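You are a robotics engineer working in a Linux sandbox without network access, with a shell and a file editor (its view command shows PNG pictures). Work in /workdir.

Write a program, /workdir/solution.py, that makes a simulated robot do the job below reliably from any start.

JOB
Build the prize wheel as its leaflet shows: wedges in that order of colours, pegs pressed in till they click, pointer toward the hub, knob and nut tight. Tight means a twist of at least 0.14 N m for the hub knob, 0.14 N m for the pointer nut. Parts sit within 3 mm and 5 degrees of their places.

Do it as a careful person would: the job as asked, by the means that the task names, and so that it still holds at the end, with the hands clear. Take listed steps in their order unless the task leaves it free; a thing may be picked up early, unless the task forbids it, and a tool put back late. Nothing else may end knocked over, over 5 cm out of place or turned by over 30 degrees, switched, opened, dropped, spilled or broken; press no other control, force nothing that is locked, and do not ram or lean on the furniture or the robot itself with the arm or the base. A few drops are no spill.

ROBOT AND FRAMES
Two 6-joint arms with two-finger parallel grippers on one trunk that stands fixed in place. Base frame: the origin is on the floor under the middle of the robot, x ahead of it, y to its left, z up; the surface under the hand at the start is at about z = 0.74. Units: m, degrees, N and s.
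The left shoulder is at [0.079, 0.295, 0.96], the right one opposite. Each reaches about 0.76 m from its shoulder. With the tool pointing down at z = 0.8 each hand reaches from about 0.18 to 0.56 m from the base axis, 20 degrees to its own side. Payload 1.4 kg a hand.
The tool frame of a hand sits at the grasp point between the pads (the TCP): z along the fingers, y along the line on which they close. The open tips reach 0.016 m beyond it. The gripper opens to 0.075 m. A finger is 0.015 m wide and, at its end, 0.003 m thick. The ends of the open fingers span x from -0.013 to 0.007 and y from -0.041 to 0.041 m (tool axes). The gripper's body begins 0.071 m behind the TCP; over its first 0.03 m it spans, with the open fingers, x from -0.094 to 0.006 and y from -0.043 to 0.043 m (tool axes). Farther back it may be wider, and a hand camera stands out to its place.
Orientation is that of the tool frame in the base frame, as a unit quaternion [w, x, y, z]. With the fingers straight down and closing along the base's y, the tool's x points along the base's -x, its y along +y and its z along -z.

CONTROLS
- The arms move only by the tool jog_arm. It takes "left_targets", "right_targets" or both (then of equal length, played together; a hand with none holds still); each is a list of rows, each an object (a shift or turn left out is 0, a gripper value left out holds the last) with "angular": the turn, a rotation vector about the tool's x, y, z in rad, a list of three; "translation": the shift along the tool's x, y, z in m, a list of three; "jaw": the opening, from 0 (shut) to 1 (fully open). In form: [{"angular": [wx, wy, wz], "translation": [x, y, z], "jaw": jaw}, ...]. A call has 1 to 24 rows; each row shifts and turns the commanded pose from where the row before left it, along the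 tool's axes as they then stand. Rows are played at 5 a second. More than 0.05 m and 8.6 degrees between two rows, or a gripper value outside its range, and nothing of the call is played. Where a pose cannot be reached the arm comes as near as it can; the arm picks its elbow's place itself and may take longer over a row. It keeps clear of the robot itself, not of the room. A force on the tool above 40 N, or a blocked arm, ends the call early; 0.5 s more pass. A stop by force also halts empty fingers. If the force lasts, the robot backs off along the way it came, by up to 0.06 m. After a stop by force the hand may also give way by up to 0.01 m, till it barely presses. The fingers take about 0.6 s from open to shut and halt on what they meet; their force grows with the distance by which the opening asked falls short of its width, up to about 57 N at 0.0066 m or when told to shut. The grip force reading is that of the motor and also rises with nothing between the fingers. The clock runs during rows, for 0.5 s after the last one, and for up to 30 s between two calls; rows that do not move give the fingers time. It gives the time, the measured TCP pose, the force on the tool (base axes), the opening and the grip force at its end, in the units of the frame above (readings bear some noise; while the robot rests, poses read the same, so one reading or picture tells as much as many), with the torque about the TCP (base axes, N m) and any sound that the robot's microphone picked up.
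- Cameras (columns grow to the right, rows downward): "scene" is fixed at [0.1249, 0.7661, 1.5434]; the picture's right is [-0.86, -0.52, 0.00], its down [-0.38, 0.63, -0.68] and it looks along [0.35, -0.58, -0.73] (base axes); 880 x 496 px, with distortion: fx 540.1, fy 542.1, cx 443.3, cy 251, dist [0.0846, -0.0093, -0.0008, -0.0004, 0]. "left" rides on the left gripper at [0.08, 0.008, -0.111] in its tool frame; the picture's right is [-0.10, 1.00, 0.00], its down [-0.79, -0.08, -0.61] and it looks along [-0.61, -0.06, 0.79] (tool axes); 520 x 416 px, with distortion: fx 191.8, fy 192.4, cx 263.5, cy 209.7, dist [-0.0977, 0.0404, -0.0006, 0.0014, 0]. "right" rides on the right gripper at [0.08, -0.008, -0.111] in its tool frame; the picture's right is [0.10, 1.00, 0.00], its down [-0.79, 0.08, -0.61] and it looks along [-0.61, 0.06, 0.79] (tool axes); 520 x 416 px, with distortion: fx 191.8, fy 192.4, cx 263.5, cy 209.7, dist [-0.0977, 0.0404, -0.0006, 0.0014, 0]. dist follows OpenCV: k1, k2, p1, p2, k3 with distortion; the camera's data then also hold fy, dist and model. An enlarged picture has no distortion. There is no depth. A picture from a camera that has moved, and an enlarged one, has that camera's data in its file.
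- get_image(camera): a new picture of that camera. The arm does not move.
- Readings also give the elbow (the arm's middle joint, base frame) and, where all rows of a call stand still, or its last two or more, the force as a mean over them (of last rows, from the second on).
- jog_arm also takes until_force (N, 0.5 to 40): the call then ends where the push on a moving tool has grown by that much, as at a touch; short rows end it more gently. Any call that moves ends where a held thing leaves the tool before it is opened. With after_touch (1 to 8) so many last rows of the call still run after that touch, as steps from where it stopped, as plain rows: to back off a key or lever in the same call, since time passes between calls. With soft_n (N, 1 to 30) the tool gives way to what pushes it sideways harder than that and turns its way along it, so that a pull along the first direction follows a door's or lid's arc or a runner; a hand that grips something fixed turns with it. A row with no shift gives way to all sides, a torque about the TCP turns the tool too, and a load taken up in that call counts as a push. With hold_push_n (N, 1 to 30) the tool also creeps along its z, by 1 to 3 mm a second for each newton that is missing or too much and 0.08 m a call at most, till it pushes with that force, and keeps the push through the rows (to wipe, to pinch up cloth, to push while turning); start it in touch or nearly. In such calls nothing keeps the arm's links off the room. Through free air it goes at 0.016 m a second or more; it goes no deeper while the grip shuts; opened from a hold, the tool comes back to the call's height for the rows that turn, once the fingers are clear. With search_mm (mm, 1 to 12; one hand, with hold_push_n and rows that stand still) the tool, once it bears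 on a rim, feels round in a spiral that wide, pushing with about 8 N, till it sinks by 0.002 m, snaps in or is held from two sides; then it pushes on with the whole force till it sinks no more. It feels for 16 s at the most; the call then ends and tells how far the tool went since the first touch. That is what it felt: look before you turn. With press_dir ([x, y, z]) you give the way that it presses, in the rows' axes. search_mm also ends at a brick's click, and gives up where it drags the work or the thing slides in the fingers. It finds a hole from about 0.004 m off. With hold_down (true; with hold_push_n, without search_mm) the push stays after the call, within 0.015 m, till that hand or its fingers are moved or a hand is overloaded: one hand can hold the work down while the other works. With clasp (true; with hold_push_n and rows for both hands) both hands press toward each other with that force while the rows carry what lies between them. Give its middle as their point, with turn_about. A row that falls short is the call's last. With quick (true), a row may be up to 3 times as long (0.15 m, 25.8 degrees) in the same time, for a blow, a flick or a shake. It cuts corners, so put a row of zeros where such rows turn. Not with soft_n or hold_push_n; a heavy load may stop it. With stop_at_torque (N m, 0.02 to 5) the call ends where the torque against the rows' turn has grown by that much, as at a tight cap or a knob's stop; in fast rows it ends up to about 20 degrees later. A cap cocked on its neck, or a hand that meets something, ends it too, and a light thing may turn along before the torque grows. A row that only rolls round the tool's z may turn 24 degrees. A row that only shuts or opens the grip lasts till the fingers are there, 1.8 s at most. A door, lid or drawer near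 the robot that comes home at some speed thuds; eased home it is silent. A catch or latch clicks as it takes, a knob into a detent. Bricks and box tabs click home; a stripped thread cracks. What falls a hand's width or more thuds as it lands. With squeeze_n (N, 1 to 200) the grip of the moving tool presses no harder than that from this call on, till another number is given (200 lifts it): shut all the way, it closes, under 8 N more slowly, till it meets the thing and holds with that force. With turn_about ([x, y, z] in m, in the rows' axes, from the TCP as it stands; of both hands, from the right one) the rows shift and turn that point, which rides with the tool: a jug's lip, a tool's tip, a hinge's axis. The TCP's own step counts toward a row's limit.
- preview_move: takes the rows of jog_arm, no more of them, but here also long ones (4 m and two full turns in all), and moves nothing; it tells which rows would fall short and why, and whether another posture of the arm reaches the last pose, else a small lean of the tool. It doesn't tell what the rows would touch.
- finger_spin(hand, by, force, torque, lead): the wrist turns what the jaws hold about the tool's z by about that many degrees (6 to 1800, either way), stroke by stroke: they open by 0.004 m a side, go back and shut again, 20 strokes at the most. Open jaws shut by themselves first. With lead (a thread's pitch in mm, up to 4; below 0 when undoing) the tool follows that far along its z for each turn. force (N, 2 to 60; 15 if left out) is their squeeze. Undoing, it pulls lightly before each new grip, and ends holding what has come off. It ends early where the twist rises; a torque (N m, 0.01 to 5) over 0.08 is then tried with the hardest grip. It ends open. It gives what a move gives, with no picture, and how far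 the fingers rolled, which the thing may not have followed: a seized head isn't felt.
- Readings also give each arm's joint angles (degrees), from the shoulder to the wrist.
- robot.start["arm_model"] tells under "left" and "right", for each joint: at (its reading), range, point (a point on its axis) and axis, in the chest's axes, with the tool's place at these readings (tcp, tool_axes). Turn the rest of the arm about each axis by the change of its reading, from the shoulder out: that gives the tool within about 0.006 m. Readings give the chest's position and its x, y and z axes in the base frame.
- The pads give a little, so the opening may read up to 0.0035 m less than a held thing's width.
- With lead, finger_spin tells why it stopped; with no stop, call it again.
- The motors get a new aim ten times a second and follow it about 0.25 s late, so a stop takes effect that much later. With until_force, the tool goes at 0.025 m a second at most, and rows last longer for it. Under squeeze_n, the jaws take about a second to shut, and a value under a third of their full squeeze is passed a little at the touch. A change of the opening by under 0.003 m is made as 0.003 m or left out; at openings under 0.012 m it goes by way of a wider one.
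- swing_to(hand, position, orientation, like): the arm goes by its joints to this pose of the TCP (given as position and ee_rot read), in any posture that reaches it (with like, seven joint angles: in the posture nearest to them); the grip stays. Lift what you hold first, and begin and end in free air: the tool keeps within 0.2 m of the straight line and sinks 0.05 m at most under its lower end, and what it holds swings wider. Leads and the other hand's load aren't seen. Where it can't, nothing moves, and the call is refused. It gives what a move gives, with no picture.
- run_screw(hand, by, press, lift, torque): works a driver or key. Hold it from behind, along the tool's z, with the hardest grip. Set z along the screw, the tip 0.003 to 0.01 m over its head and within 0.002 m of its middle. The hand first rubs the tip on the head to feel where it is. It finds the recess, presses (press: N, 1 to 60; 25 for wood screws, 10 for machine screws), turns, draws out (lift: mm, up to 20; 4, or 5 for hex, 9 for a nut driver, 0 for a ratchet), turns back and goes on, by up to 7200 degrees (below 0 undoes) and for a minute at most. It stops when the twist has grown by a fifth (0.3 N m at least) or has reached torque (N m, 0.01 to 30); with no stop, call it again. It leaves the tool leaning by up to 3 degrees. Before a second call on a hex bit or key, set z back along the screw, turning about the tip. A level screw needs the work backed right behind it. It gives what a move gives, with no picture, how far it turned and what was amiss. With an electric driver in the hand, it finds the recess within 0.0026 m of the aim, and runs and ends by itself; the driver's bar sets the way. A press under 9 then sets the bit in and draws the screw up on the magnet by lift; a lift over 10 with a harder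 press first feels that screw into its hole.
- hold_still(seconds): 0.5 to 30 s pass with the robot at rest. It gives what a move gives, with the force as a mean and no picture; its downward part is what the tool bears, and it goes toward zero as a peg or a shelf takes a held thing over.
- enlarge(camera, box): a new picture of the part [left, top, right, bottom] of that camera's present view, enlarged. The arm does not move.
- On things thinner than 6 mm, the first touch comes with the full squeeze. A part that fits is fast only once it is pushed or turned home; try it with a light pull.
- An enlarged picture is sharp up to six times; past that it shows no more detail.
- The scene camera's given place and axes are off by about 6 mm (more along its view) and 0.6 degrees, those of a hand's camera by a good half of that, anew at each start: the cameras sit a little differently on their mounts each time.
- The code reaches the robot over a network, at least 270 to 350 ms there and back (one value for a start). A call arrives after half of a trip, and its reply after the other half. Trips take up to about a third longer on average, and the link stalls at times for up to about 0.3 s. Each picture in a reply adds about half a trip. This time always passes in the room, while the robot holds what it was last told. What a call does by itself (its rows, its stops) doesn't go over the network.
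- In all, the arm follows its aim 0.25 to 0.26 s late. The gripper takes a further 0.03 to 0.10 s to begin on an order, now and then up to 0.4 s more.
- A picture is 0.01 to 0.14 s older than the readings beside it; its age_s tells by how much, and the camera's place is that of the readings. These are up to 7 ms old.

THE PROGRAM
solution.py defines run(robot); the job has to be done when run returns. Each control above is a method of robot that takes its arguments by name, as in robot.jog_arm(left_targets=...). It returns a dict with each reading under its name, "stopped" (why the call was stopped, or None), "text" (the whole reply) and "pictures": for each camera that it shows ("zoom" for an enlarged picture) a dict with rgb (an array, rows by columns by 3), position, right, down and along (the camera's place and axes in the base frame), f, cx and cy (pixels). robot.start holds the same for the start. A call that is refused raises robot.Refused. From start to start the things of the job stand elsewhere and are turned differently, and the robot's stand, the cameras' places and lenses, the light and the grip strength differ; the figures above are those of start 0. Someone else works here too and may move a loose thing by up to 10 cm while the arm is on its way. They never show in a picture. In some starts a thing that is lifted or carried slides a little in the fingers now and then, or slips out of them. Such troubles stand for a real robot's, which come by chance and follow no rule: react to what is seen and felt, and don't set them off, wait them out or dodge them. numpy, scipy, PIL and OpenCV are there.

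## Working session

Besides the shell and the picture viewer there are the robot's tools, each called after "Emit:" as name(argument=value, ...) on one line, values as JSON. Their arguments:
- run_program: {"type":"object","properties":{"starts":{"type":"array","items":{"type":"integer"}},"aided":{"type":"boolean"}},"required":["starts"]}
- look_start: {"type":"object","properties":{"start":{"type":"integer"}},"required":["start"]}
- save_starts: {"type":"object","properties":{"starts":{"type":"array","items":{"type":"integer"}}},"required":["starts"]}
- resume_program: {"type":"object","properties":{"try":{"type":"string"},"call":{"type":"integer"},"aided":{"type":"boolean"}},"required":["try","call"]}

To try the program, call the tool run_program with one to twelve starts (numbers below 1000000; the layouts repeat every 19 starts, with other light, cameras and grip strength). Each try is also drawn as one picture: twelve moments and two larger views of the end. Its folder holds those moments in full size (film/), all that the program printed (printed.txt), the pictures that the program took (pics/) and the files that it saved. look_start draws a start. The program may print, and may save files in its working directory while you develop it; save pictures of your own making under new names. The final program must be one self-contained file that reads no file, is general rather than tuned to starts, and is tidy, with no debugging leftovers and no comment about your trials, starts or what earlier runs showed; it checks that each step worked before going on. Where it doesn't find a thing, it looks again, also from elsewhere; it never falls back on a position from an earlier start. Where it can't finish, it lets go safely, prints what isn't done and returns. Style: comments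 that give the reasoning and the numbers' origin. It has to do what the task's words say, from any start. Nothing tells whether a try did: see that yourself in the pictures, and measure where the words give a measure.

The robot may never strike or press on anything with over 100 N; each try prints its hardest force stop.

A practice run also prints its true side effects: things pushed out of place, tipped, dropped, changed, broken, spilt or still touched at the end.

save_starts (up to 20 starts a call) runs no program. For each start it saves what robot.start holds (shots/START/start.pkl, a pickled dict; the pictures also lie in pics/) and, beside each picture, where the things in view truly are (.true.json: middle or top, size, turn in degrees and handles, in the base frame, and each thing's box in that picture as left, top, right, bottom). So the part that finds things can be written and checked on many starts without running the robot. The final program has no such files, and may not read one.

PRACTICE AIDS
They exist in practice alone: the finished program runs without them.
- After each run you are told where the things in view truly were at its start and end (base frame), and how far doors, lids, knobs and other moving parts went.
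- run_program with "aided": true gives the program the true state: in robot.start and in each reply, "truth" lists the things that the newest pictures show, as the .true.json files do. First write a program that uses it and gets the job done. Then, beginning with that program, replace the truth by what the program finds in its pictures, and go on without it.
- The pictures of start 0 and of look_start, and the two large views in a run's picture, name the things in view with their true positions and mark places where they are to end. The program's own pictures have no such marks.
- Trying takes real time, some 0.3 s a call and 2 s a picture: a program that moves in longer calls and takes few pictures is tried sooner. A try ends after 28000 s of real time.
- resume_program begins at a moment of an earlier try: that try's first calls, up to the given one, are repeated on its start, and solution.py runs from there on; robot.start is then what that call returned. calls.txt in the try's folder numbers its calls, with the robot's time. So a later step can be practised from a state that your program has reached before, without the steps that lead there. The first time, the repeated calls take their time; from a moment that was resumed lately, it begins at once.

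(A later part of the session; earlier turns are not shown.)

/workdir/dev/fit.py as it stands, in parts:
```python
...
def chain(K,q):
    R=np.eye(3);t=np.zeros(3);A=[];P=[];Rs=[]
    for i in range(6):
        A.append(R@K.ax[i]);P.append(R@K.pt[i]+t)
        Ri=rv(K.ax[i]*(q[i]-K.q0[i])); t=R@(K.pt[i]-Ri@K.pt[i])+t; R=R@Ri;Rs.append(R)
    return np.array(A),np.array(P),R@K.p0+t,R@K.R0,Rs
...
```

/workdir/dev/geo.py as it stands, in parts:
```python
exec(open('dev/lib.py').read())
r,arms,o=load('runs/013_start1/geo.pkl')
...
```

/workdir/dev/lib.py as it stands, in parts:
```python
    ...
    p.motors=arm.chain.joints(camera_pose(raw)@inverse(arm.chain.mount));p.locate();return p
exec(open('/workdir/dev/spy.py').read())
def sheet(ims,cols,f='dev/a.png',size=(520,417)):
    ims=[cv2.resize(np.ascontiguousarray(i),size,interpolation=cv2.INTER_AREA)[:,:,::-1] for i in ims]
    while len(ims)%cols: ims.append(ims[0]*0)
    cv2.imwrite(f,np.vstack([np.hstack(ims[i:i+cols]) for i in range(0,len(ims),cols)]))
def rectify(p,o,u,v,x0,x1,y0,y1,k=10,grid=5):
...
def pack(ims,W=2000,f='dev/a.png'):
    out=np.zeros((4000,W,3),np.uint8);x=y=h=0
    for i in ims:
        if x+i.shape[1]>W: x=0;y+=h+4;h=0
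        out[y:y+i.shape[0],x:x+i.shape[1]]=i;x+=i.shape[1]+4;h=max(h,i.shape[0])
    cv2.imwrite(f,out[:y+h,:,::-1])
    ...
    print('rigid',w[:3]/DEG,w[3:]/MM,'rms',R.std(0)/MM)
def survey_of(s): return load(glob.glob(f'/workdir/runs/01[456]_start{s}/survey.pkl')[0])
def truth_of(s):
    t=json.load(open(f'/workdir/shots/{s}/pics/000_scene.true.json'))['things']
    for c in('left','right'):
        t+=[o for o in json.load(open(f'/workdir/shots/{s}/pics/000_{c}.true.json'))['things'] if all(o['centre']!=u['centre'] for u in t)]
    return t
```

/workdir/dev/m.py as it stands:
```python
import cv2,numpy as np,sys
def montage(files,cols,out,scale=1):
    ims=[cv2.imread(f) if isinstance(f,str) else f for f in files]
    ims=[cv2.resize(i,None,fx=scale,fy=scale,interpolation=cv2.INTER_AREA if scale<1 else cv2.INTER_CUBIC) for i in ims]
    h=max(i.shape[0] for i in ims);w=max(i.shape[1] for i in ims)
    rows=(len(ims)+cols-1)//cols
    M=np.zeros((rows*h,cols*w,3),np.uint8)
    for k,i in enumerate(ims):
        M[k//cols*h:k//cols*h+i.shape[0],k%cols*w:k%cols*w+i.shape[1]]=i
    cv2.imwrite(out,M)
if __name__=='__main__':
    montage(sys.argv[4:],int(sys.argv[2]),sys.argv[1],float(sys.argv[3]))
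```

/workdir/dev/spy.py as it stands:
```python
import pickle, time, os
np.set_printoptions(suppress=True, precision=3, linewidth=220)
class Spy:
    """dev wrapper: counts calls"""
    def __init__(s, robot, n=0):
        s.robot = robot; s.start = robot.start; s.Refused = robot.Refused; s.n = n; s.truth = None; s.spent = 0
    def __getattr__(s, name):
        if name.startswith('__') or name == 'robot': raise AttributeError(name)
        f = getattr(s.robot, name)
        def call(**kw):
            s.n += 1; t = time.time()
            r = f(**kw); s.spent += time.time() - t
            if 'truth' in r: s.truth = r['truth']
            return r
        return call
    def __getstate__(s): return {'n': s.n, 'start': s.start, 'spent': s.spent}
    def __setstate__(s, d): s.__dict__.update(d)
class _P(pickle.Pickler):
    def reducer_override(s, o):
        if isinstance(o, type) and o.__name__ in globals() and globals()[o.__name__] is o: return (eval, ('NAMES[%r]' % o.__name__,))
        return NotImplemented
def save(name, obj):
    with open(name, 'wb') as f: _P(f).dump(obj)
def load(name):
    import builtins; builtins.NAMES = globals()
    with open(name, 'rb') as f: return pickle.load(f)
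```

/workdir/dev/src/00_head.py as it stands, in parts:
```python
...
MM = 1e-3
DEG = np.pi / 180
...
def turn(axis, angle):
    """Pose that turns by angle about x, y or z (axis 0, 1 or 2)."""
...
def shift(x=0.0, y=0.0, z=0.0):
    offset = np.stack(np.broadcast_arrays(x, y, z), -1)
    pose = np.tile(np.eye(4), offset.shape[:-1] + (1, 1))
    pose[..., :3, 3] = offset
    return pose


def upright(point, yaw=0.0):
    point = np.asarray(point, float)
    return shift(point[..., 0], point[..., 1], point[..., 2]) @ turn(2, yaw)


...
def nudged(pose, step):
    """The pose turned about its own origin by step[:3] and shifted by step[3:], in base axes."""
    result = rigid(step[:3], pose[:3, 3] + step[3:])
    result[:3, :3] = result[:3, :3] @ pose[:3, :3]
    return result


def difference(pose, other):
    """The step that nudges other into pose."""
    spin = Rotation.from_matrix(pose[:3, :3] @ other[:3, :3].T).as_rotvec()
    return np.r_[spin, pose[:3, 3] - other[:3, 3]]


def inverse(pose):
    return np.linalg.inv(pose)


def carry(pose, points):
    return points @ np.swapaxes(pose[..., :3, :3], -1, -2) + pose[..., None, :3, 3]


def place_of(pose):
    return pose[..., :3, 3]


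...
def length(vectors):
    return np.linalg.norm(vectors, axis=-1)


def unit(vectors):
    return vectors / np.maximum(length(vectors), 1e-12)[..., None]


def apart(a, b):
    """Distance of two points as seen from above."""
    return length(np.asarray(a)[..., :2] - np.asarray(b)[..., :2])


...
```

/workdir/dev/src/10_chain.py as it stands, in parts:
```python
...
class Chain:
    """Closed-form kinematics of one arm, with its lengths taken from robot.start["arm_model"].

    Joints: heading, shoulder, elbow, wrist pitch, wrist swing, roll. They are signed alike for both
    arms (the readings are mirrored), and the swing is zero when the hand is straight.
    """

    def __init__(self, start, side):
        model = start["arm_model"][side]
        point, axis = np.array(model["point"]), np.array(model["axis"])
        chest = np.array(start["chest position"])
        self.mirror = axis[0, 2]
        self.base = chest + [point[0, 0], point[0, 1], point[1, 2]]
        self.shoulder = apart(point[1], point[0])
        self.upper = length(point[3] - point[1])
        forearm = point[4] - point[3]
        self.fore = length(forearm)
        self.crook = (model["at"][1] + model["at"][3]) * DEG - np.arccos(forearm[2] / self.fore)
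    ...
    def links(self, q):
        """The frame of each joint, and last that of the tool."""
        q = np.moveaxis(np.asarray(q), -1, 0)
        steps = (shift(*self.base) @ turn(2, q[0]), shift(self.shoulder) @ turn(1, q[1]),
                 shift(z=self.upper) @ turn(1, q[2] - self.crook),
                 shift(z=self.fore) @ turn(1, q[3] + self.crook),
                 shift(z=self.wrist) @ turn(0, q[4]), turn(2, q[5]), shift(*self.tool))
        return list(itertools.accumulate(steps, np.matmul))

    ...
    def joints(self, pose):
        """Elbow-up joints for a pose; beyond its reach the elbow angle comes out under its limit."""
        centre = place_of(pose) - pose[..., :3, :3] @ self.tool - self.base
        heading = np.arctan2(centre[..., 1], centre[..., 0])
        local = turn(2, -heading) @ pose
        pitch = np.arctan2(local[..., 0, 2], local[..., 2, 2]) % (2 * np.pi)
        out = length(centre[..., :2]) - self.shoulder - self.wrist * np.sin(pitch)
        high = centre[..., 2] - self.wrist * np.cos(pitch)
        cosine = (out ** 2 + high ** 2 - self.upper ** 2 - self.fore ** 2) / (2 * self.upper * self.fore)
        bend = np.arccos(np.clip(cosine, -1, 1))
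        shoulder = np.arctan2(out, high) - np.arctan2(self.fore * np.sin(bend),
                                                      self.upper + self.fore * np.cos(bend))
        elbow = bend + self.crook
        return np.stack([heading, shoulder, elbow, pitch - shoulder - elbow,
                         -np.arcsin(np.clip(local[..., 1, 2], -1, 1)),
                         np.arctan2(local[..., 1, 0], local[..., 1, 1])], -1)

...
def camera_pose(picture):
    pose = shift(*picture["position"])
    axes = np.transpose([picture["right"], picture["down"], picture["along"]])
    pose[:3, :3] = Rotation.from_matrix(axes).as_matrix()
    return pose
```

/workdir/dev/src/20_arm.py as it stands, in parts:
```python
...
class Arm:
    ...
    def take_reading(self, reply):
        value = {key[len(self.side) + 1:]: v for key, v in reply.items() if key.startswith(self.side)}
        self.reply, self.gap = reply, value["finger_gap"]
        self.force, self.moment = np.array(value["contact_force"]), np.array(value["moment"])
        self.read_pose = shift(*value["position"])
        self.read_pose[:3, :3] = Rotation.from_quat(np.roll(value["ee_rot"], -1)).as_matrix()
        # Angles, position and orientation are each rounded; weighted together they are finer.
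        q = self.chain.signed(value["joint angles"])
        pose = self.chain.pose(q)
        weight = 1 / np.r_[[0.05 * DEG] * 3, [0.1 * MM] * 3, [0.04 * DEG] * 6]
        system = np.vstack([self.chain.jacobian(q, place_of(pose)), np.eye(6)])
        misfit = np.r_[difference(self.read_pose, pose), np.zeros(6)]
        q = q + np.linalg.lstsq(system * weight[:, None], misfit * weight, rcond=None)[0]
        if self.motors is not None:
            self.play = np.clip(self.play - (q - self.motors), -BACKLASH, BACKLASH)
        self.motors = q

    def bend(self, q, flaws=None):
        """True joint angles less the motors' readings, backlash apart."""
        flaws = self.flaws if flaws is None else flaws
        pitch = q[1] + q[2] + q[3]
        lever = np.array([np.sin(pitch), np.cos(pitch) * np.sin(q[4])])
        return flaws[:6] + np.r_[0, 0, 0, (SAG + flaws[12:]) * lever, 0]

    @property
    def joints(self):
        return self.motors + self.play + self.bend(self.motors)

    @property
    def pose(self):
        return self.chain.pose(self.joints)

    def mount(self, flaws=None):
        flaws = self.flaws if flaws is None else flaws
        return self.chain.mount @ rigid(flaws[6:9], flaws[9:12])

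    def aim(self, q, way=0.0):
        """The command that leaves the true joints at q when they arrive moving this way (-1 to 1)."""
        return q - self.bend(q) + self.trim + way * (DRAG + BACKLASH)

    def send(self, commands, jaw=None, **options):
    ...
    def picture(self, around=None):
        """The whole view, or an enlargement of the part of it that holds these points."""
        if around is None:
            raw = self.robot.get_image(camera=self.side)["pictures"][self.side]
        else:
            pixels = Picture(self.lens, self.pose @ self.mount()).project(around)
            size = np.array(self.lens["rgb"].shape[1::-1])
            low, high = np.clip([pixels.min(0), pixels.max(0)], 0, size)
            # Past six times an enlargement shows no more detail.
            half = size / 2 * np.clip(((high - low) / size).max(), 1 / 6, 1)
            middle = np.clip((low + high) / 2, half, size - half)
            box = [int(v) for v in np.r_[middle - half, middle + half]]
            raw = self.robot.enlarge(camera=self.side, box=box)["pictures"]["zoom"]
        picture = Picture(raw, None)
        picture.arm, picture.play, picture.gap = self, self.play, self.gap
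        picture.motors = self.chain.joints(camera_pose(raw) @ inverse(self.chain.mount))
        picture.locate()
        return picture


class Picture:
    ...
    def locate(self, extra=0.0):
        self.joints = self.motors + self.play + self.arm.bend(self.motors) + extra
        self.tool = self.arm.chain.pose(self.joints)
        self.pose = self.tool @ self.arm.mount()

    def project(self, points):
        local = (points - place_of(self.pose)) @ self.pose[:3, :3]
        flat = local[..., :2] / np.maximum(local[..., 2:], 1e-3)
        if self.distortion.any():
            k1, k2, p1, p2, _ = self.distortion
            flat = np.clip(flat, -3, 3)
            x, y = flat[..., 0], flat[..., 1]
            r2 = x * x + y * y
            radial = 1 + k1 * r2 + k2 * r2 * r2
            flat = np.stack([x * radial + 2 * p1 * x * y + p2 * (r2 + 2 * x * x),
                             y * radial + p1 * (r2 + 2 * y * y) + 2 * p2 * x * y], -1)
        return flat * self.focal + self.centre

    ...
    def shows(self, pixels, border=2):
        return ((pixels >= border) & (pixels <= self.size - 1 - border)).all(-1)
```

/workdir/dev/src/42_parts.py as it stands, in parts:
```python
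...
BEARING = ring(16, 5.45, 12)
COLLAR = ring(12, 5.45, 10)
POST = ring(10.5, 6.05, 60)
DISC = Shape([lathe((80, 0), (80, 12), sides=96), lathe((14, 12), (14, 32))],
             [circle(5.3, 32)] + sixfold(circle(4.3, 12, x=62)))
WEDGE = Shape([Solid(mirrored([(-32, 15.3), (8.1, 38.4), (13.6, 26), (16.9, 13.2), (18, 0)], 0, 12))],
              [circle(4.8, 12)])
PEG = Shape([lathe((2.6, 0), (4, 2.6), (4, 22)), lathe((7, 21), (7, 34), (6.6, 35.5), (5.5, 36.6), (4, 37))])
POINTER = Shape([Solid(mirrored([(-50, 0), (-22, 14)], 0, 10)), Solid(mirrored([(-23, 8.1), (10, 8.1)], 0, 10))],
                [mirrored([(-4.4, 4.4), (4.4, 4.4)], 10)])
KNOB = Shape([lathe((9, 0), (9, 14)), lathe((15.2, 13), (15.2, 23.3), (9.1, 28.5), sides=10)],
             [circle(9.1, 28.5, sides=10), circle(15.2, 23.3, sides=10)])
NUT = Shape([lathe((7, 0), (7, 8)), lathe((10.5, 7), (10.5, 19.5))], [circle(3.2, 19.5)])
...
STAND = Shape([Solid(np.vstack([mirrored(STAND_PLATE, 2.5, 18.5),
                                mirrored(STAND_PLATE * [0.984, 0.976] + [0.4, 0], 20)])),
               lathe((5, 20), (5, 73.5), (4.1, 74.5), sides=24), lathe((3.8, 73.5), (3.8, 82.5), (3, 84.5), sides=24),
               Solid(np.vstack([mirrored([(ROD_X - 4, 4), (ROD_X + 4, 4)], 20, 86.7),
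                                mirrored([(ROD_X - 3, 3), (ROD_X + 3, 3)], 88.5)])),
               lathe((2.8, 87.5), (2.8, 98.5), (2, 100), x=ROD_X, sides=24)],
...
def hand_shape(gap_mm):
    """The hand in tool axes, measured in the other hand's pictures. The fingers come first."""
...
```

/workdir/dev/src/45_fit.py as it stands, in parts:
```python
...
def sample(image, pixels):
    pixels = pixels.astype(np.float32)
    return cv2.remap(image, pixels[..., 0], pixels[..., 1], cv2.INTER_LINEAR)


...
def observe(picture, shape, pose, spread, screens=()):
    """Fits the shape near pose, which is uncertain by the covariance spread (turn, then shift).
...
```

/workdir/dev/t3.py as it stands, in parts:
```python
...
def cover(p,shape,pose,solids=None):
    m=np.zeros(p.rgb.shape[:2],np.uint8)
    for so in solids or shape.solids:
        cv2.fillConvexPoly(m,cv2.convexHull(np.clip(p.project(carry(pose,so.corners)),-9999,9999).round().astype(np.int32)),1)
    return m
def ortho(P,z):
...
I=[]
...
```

View /workdir/dev/a.png

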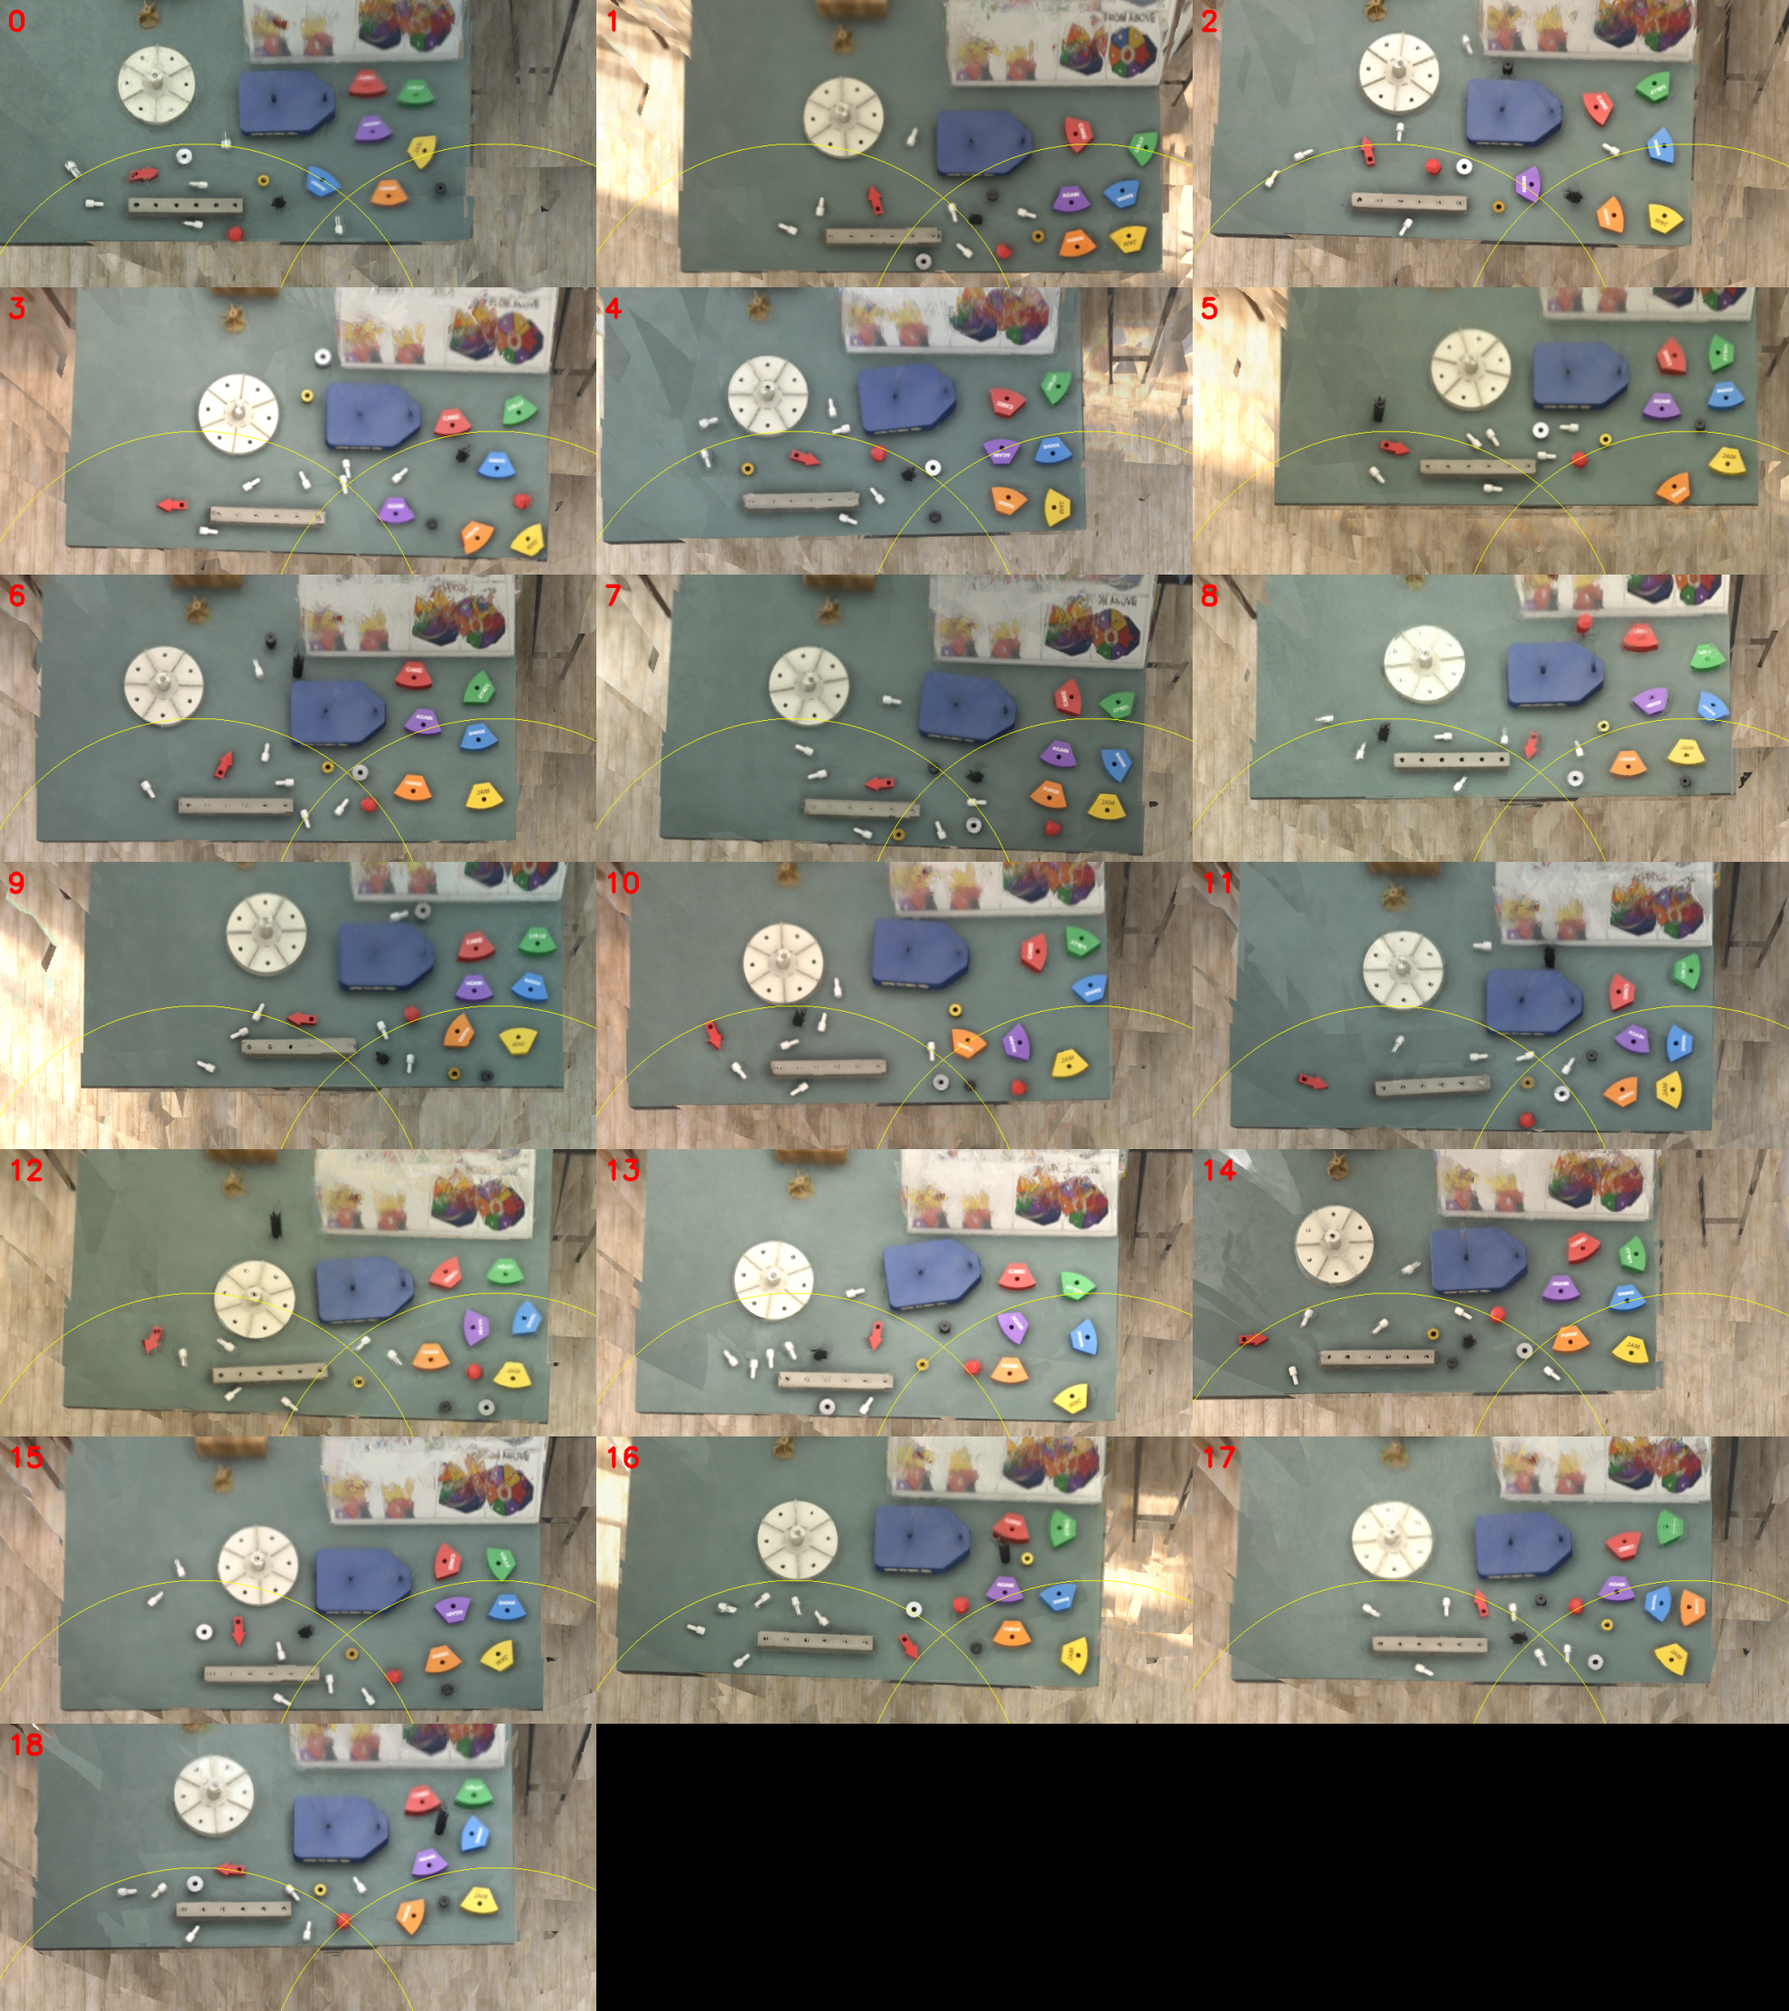

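```bash
cd /workdir && python3 - <<'E'
s=open('dev/t3.py').read()
s=s[:s.index('I=[]')]+'''M=[];I=[]
for s in range(19):
  r,arms,P=survey_of(s)
  C,W=ortho(P,0.748)
  out=np.zeros(C.shape[1:],np.uint8)
  for c in range(3):
    o=np.argsort(C[...,c],0);cw=np.cumsum(np.take_along_axis(W,o,0),0);k=(cw<cw[-1]/2).sum(0)
    out[...,c]=np.take_along_axis(np.take_along_axis(C[...,c],o,0),k[None],0)[0]*(cw[-1]>0)
  M.append(out)
  st=truth_of(s)[0]['centre'];c=np.array([st[0]+.15,st[1]-.27,.80])
  best=[]
  H=hand_shape(75)
  for p in P:
    pts=c+np.array([[0,0,0],[0,.04,0],[0,-.04,0],[.03,0,.04],[-.03,0,-.04]]);px=p.project(pts)
    if p.shows(px).all() and not sample(cover(p,H,p.tool,H.solids[:-2]),px[None]).any(): best.append((length(px[1]-px[2])*length(px[3]-px[4]),p))
  p=max(best,key=lambda b:b[0])[1]
  I.append(rectify(p,c,[0,-1,0],unit(np.array([.6,0,.8])),-90,90,-70,70,k=2,grid=1000))
pickle.dump(M,open('dev/mos.pkl','wb'))
sheet(I,5,size=(360,280))
'''
open('dev/t3.py','w').write(s)
E
python3 dev/t3.py
```

```text
(no output)
```

View /workdir/dev/a.png

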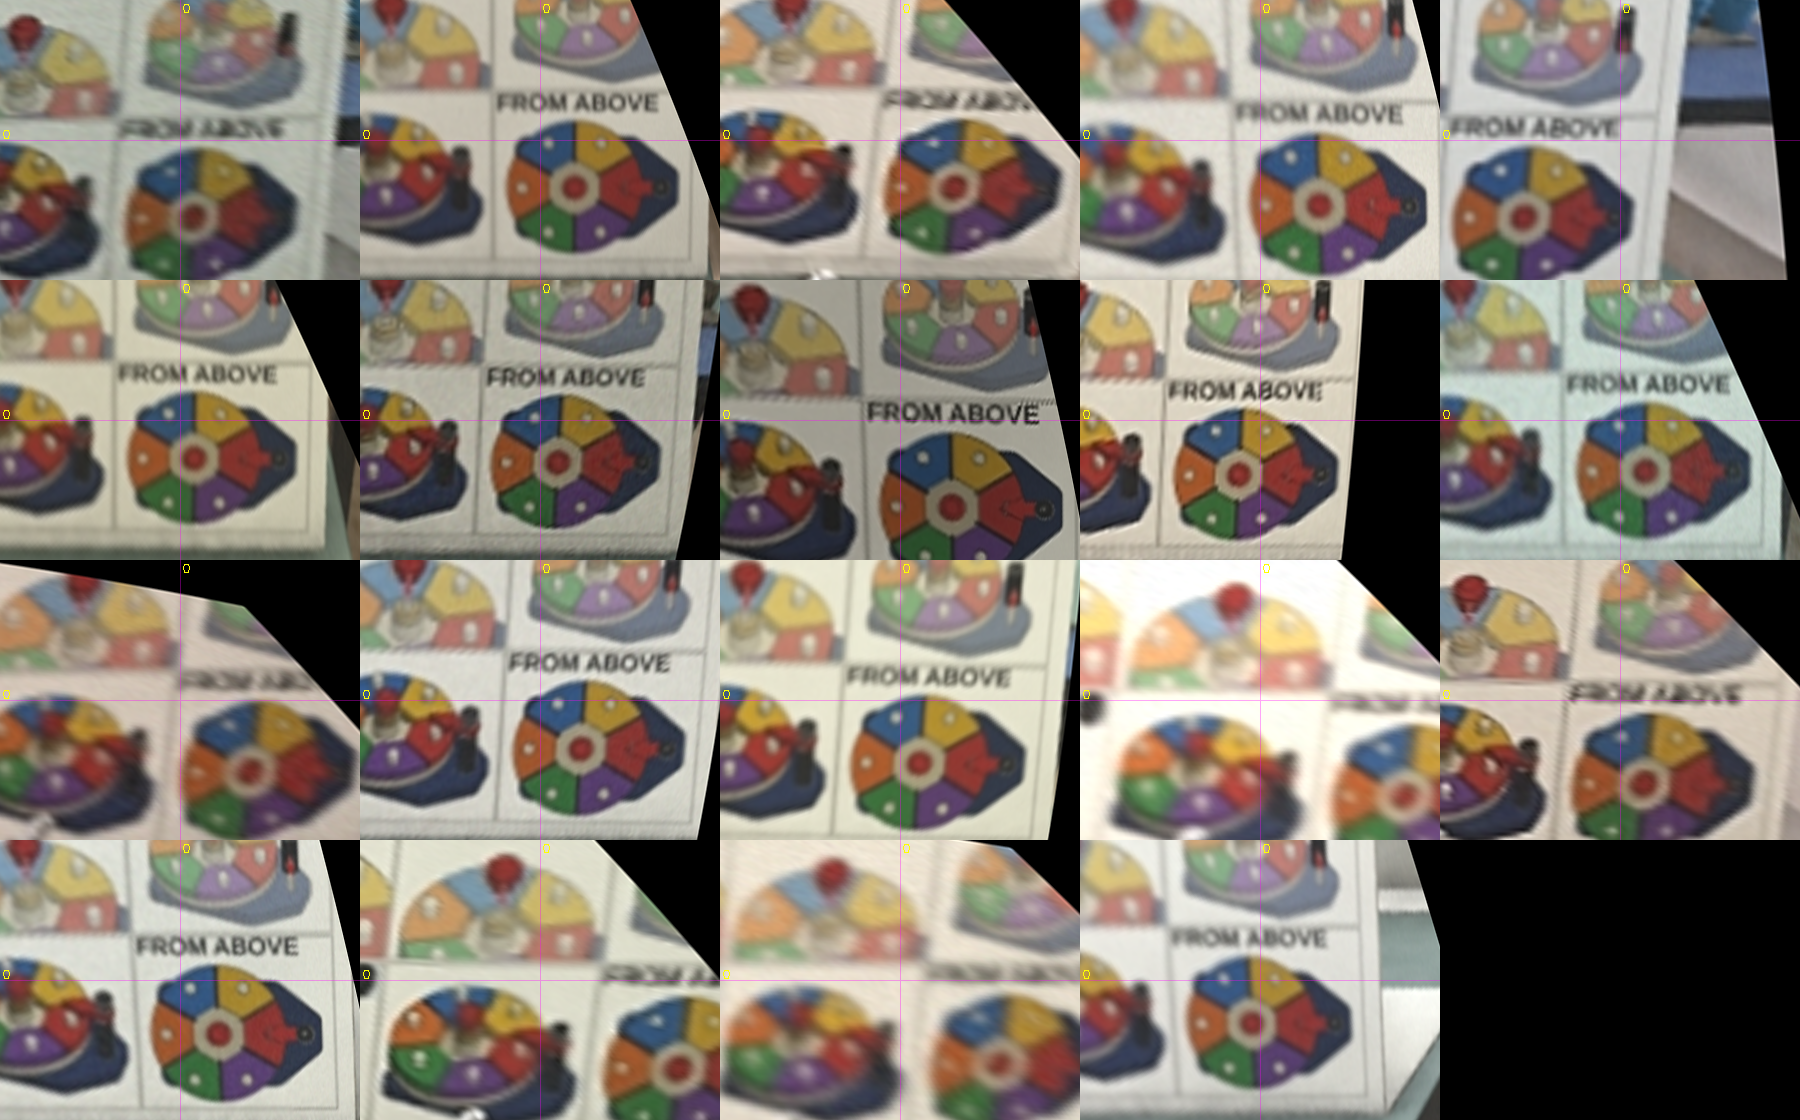

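```bash
cd /workdir && cat > dev/t4.py <<'E'
import pickle,numpy as np,cv2
M=pickle.load(open('dev/mos.pkl','rb'))
A=np.full((900,900,3),128,np.uint8);B=A.copy()
for m in M:
    f=np.log(m.astype(np.float32)+12)
    reg=f[110:290,130:620]
    t=np.median(reg.reshape(-1,3),0);print(np.exp(t).round()-12,end=' ')
    g=cv2.morphologyEx(reg,cv2.MORPH_GRADIENT,np.ones((3,3))).max(-1)
    d=(reg-t)[g<.15];c=m[110:290,130:620][g<.15]
    L=d.mean(1);a=d[:,0]-d[:,1];b=d[:,2]-d[:,1]
    A[np.clip(450-b*300,0,899).astype(int),np.clip(350+a*300,0,899).astype(int)]=c[:,::-1]
    k=np.hypot(a,b)<.5
    B[np.clip(450-L*300,0,899).astype(int)[k],np.clip(450+a*800,0,899).astype(int)[k]]=c[k,::-1]
for im,x0,sx in((A,350,300),(B,450,800)):
    for v in np.arange(-1.5,2,.25):
        cv2.putText(im,'%.2f'%v,(int(x0+v*sx),890),0,.4,(0,0,0),1);cv2.putText(im,'%.2f'%v,(0,int(450-v*300)),0,.4,(0,0,0),1)
        im[::4,int(np.clip(x0+v*sx,0,899))]=0;im[int(np.clip(450-v*300,0,899)),::4]=0
cv2.imwrite('dev/a.png',np.hstack([A,B]))
E
python3 dev/t4.py
```

```text
[ 95. 111. 109.] [100. 109. 100.] [130. 139. 129.] [136. 147. 144.] [107. 122. 122.] [113. 122. 106.] [108. 120. 117.] [ 96. 108. 105.] [134. 147. 135.] [100. 114. 109.] [115. 127. 120.] [104. 119. 118.] [123. 133. 116.] [151. 162. 153.] [114. 123. 115.] [119. 131. 127.] [111. 124. 114.] [121. 134. 127.] [122. 134. 132.] 
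```

View /workdir/dev/a.png

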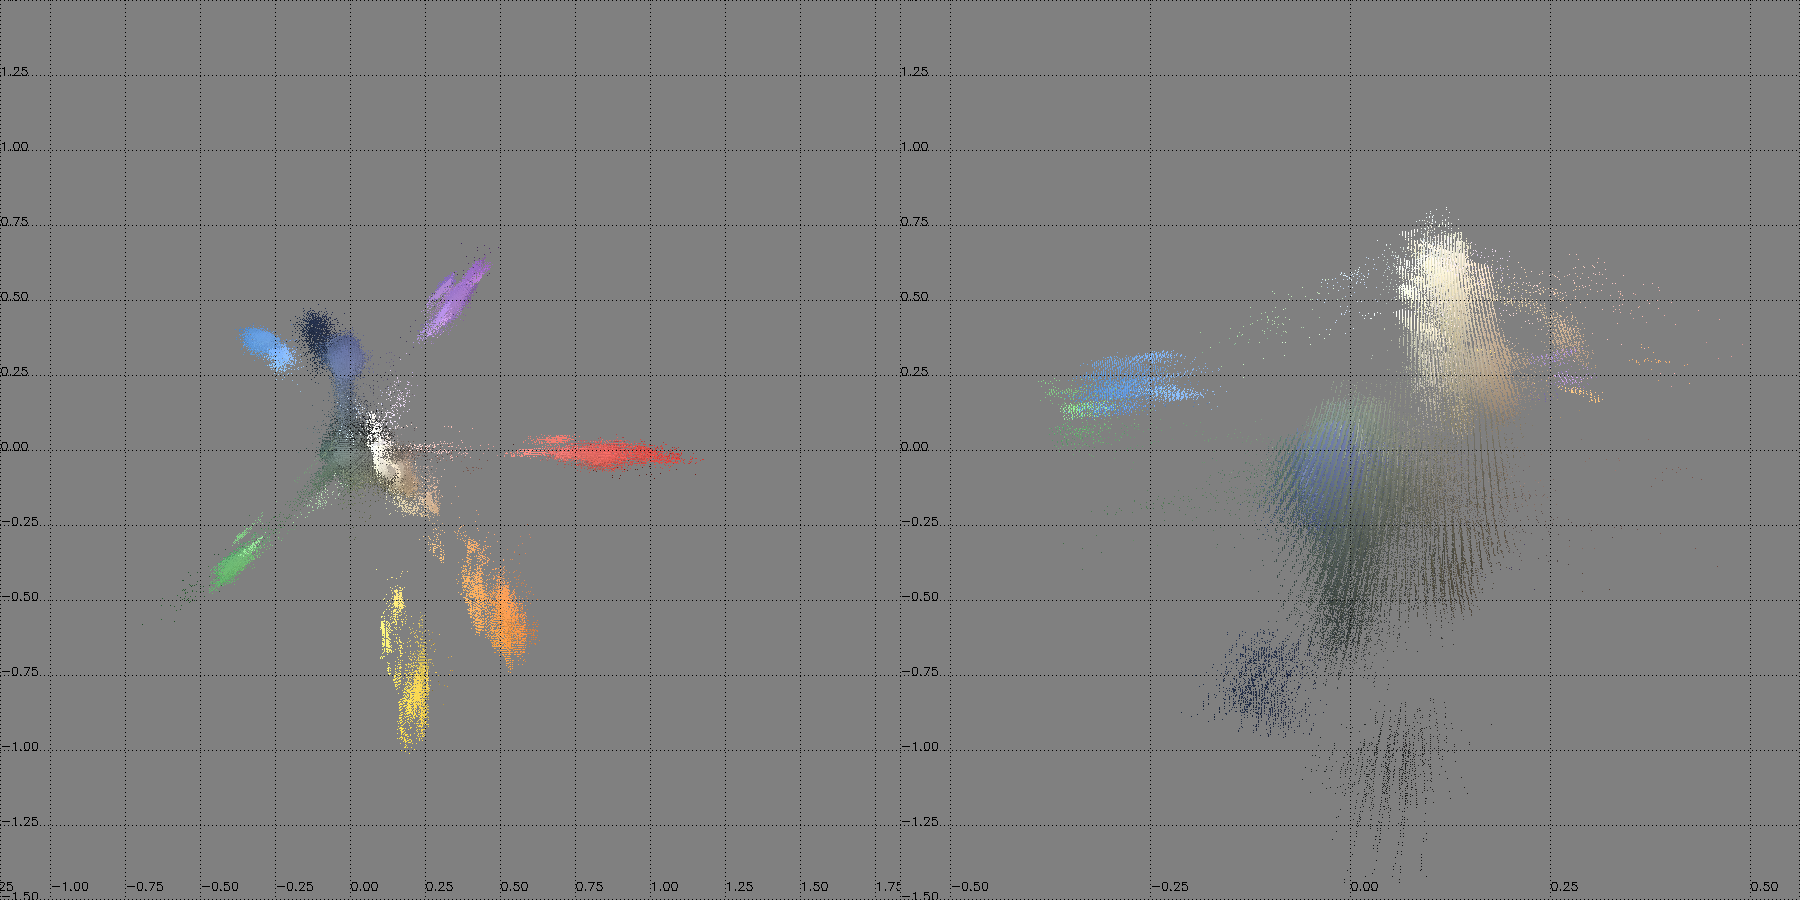

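```bash
cd /workdir && python3 - <<'E'
import re
def sub(f,a,b):
    s=open(f).read(); assert s.count(a)==1,(f,a,s.count(a)); open(f,'w').write(s.replace(a,b))
f='dev/src/10_chain.py'
sub(f,'''    arms (the readings are mirrored), and the swing is zero when the hand is straight.
    """
''','''    arms (the readings are mirrored), and the swing is zero when the hand is straight.
    Poses are given in the table's frame, whose z is zero on the table; seat is the base frame in it.
    """

    seat = shift(z=-0.74)
''')
sub(f,"steps = (shift(*self.base) @ turn(2, q[0]), shift(self.shoulder) @ turn(1, q[1]),","steps = (self.seat @ shift(*self.base) @ turn(2, q[0]), shift(self.shoulder) @ turn(1, q[1]),")
sub(f,"        centre = place_of(pose) -","        pose = inverse(self.seat) @ pose\n        centre = place_of(pose) -")
f='dev/src/20_arm.py'
sub(f,'''as_matrix()
        # Angles''','''as_matrix()
        self.read_pose = self.chain.seat @ self.read_pose
        # Angles''')
sub(f,"self.chain.joints(camera_pose(raw) @ inverse(self.chain.mount))","self.chain.joints(self.chain.seat @ camera_pose(raw) @ inverse(self.chain.mount))")
sub(f,'''    def aim(self''','''    def reseat(self, correction):
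        self.chain.seat, self.command = correction @ self.chain.seat, correction @ self.command

    def aim(self''')
sub('dev/lib.py',"def survey_of(s): return load(glob.glob(f'/workdir/runs/01[456]_start{s}/survey.pkl')[0])","")
open('dev/spy.py','a').write('''def survey_of(s):
    import glob
    r, arms, P = load(glob.glob(f'/workdir/runs/01[456]_start{s}/survey.pkl')[0])
    for a in arms: a.command = a.chain.seat @ a.command
    for p in P: p.locate(p.joints - p.motors - p.play - p.arm.bend(p.motors))
    return r, arms, P
''')
E
cat > dev/src/44_kinds.py <<'E'
class Part:
    """One piece of the kit. period is the turn about its z that maps it onto itself (0: any)."""

    def __init__(self, name, shape, colour, period, rests):
        self.name, self.shape, self.colour, self.period, self.rests = name, shape, colour, period, rests
        self.pose = None       # where it lies, or None while that is not known
        self.fitted = False    # whether it is in its place on the stand


def lying(height, middle, slope=0.0):
    """Rest of a round part on its side: the point this far up its axis is at that height."""
    return shift(z=height * MM) @ turn(1, (90 + slope) * DEG) @ shift(z=-middle * MM)


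STANDING = np.eye(4)
# From the leaflet's view from above, anticlockwise, beginning under the pointer.
WEDGE_COLOURS = ("red", "yellow", "blue", "orange", "green", "purple")


def kit():
    """The parts, with the ways in which each can lie on the table, the usual one first."""
    parts = [Part("stand", STAND, "navy", 360 * DEG, [STANDING]),
             Part("bearing", BEARING, "white", 0, [STANDING]),
             Part("disc", DISC, "white", 60 * DEG, [STANDING])]
    parts += [Part(colour + " wedge", WEDGE, colour, 360 * DEG, [STANDING]) for colour in WEDGE_COLOURS]
    parts += [Part(f"peg {k + 1}", PEG, "white", 0, [lying(7, 18.5)]) for k in range(6)]
    parts += [Part("collar", COLLAR, "yellow", 0, [STANDING]),
              Part("knob", KNOB, "red", 0, [STANDING]),
              Part("post", POST, "black", 0, [STANDING, lying(10.5, 30)]),
              Part("pointer", POINTER, "red", 360 * DEG, [STANDING]),
              Part("nut", NUT, "black", 0, [STANDING])]
    return {part.name: part for part in parts}
E
cat > dev/src/50_find.py <<'E'
# ---------------------------------------------------------------------------------------------
# Finding the parts: colours voted into a map of the table, then shapes fitted to the best views
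# ---------------------------------------------------------------------------------------------

CELL = 2 * MM
MAP_CORNER, MAP_SIZE = np.array([0.16, -0.6]), (372, 652)    # all that either arm can reach
CELLS = MAP_CORNER + (np.moveaxis(np.indices(MAP_SIZE), 0, -1) + 0.5) * CELL

# Shades as logarithms of ratios to the table's own colour, which takes out exposure and colour
# cast: brightness, red over green, blue over green.
SHADES = {"table": [(0.1, 0, 0), (-0.1, 0, 0), (-0.38, -0.01, 0)],
          "other": [(0.12, 0.14, -0.08), (-0.3, 0.14, -0.08), (0.3, 0.25, -0.18)],
          "white": [(0.6, 0.11, -0.02), (0.35, 0.1, 0.02), (0.1, 0.1, 0.05)],
          "black": [(-1.05, 0.06, 0.05), (-0.55, 0.09, 0.05)],
          "navy": [(-0.1, -0.02, 0.3), (-0.75, -0.11, 0.4)],
          "red": [(0, 0.6, 0), (-0.5, 0.8, 0)],
          "orange": [(0.2, 0.42, -0.42), (-0.1, 0.55, -0.65)],
          "yellow": [(0.25, 0.15, -0.5), (0, 0.24, -0.85), (-0.3, 0.25, -0.55)],
          "green": [(0.1, -0.32, -0.3), (-0.4, -0.5, -0.45)],
          "blue": [(0.22, -0.26, 0.32), (-0.3, -0.4, 0.42)],
          "purple": [(0.2, 0.28, 0.42), (-0.3, 0.42, 0.62)]}
COLOURS = list(SHADES)
UNSEEN = len(COLOURS)


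def at_height(places, height):
    return np.concatenate([places[..., :2], np.broadcast_to(height, places.shape[:-1])[..., None]], -1)


def cell_of(points):
    index = np.floor((points[..., :2] - MAP_CORNER) / CELL).astype(int)
    return np.clip(index[..., 0], 0, MAP_SIZE[0] - 1), np.clip(index[..., 1], 0, MAP_SIZE[1] - 1)


def grown(image, margin):
    """Each cell takes the largest value within margin of it."""
    width = 2 * int(round(margin / CELL)) + 1
    disc = length(np.moveaxis(np.indices((width, width)) - width // 2, 0, -1)) <= width / 2 - 0.2
    return cv2.dilate(image.astype(np.float32), disc.astype(np.uint8)).astype(image.dtype)


def silhouette(picture, solids, pose):
    mask = np.zeros(picture.rgb.shape[:2], np.uint8)
    for solid in solids:
        pixels = np.clip(picture.project(carry(pose, solid.corners)), -5000, 5000)
        cv2.fillConvexPoly(mask, cv2.convexHull(np.rint(pixels).astype(np.int32)), 1)
    return mask


def colour_labels(picture):
    """The number of each pixel's colour; UNSEEN where the hand is in the way."""
    tone = np.log(cv2.GaussianBlur(picture.rgb.astype(np.float32), (0, 0), 0.6) + 12)
    shade = np.dstack([tone.mean(2), tone[..., 0] - tone[..., 1], tone[..., 2] - tone[..., 1]])
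    hand = cv2.dilate(silhouette(picture, picture.hand.solids[:-2], picture.tool), np.ones((7, 7))) > 0
    # Most of what lies in the middle of the work area is bare table.
    pixels = picture.project(at_height(np.mgrid[0.4:0.65:0.01, -0.25:0.5:0.01].reshape(2, -1).T, 0.0))
    columns, rows = pixels[picture.shows(pixels)].astype(int).T
    table = shade[rows, columns][~hand[rows, columns]]
    if len(table) < 100:
        return np.full(hand.shape, UNSEEN, np.uint8)
    weight = np.float32([0.3, 1, 1])    # light and shadow change the brightness most
    shade = (shade - np.median(table, axis=0)) * weight
    shades = np.float32([s for colour in COLOURS for s in SHADES[colour]]) * weight
    number = np.repeat(np.arange(UNSEEN, dtype=np.uint8), [len(SHADES[colour]) for colour in COLOURS])
    return np.where(hand, UNSEEN, number[(2 * shade @ shades.T - (shades ** 2).sum(1)).argmax(2)])


def colour_votes(pictures, height):
    """For each colour and cell, the weight of the views that show it at this height."""
    coarse = at_height(cv2.resize(CELLS, None, fx=0.25, fy=0.25, interpolation=cv2.INTER_AREA), height)
    votes, cells = np.zeros((UNSEEN + 1, *MAP_SIZE), np.float32), np.indices(MAP_SIZE)
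    for picture in pictures:
        sight = coarse - place_of(picture.pose)
        ahead = unit(sight) @ picture.pose[:3, 2] > 0.3
        # Near and steep views count most: they are sharp, and little hides in them.
        weight = ahead * np.maximum(-unit(sight)[..., 2], 0) ** 2 / length(sight)
        fine = cv2.resize(np.dstack([picture.project(coarse), weight]).astype(np.float32), MAP_SIZE[::-1])
        label = cv2.remap(picture.labels, fine[..., 0], fine[..., 1], cv2.INTER_NEAREST, borderValue=UNSEEN)
        votes[label, cells[0], cells[1]] += fine[..., 2]
    return votes[:UNSEEN]


def plan_of(shape, pose, corner=MAP_CORNER, size=MAP_SIZE):
    """Height of a shape over each cell, 0 beside it."""
    plan = np.zeros(size, np.float32)
    for corners in sorted((carry(pose, solid.corners) for solid in shape.solids), key=lambda c: c[:, 2].max()):
        outline = np.rint(((corners[:, 1::-1] - corner[::-1]) / CELL - 0.5) * 16).astype(np.int32)
        cv2.fillConvexPoly(plan, cv2.convexHull(outline), float(corners[:, 2].max()), shift=4)
    return plan


def likely_poses(share, part, rest, height, count):
    """The best matches of the part's plan in a map of its colour, lying on a floor at this height."""
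    period = part.period if rest is STANDING else 360 * DEG
    yaws = np.arange(0, period, 10 * DEG) if period else [0.0]
    half = int(length(carry(rest, part.shape.corners)[:, :2]).max() / CELL) + 5
    score, best_yaw = np.full(MAP_SIZE, -1, np.float32), np.zeros(MAP_SIZE)
    for yaw in yaws:
        plan = plan_of(part.shape, turn(2, yaw) @ rest, np.full(2, -(half + 0.5) * CELL), (2 * half + 1,) * 2) > 0
        border = grown(plan, 7 * MM) & ~grown(plan, 2 * MM)
        match = cv2.filter2D(share, -1, plan / plan.sum() - 1.2 * border / border.sum())
        best_yaw[match > score] = yaw
        score = np.maximum(score, match)
    found = []
    for _ in range(count):
        cell = np.unravel_index(score.argmax(), MAP_SIZE)
        if score[cell] > 0.15:
            found.append((score[cell], upright(np.r_[CELLS[cell], height], best_yaw[cell]) @ rest))
        score[apart(CELLS, CELLS[cell]) < max(0.3 * part.shape.size, 12 * MM)] = -1
    return found


def spread_of(lean, yaw, level, height):
    """Covariance of a pose from its uncertainties in degrees and millimetres."""
    return np.diag(np.r_[lean * DEG, lean * DEG, yaw * DEG, level * MM, level * MM, height * MM] ** 2)


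def best_views(pictures, shape, pose, count):
    """The pictures that show most of the shape, from different sides."""
    points = carry(pose, shape.corners[::len(shape.corners) // 30 + 1])
    worth = []
    for picture in pictures:
        pixels = picture.project(points)
        columns, rows = pixels[picture.shows(pixels, 6)].astype(int).T
        share = (picture.labels[rows, columns] != UNSEEN).sum() / len(points)
        worth.append(share ** 3 * cv2.contourArea(cv2.convexHull(np.float32(np.clip(pixels, -999, 999)))) ** 0.25)
    sights, worth, chosen = unit(np.array([place_of(p.pose) for p in pictures]) - points.mean(0)), np.array(worth), []
    worth *= np.sqrt(np.maximum(sights[:, 2], 0))
    while len(chosen) < count and worth.max() > 0:
        chosen.append(worth.argmax())
        worth *= np.minimum(length(sights - sights[chosen[-1]]) / 0.5, 1) ** 0.5
    return [pictures[k] for k in chosen]


def fit_to_views(pictures, shape, pose, spread, screens=()):
    """Pose and its covariance after a Kalman update by each picture, and their mean quality."""
    wobble, qualities = spread_of(0.1, 0.1, 0.6, 0.6), []    # of a calibrated camera
    for picture in pictures:
        seen = observe(picture, shape, pose, spread + wobble, [(picture.hand, picture.tool), *screens])
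        qualities.append(seen.quality)
        if seen.quality > 0.35:
            gain = spread @ inverse(spread + wobble)
            left = inverse(seen.information + inverse(spread + wobble))
            pose = nudged(pose, gain @ difference(seen.pose, pose))
            spread = spread - gain @ (spread + wobble - left) @ gain.T
    return pose, spread, np.mean(qualities) if qualities else 0.0
E
python3 - <<'E'
def sub(f,a,b):
    s=open(f).read(); assert s.count(a)==1,(f,a,s.count(a)); open(f,'w').write(s.replace(a,b))
sub('/workdir/dev/src/20_arm.py','''    def project(self, points):''','''    @property
    def hand(self):
        return hand_shape(round(self.gap / MM))

    @functools.cached_property
    def labels(self):
        return colour_labels(self)

    def project(self, points):''')
E
cat > dev/t3.py <<'E'
exec(open('dev/lib.py').read())
PAL=np.array([(90,110,105),(150,120,90),(255,255,255),(0,0,0),(30,40,130),(220,30,30),(255,140,0),(240,230,0),(0,200,0),(60,160,255),(160,50,220),(60,60,60)],np.uint8)
I=[]
for s in (0,11,8,13):
  r,arms,P=survey_of(s)
  t=time.time();V=colour_votes(P,0.007);print(time.time()-t);t=time.time();V=colour_votes(P,0.007);print(time.time()-t)
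  im=np.einsum('cij,ck->ijk',V/(V.sum(0)+1e-6),PAL[:-1]).astype(np.uint8)[::-1,::-1]
  I.append(cv2.resize(im[20:-40],None,fx=1.5,fy=1.5))
  if s==0: J=[PAL[p.labels] for p in (P[6],P[8],P[19])]
pack(I+J,2000)
E
python3 dev/t3.py
```

```text
0.5584123134613037
0.09892916679382324
0.5122764110565186
0.09299707412719727
0.5046696662902832
0.09320497512817383
0.49977970123291016
0.10245466232299805
```

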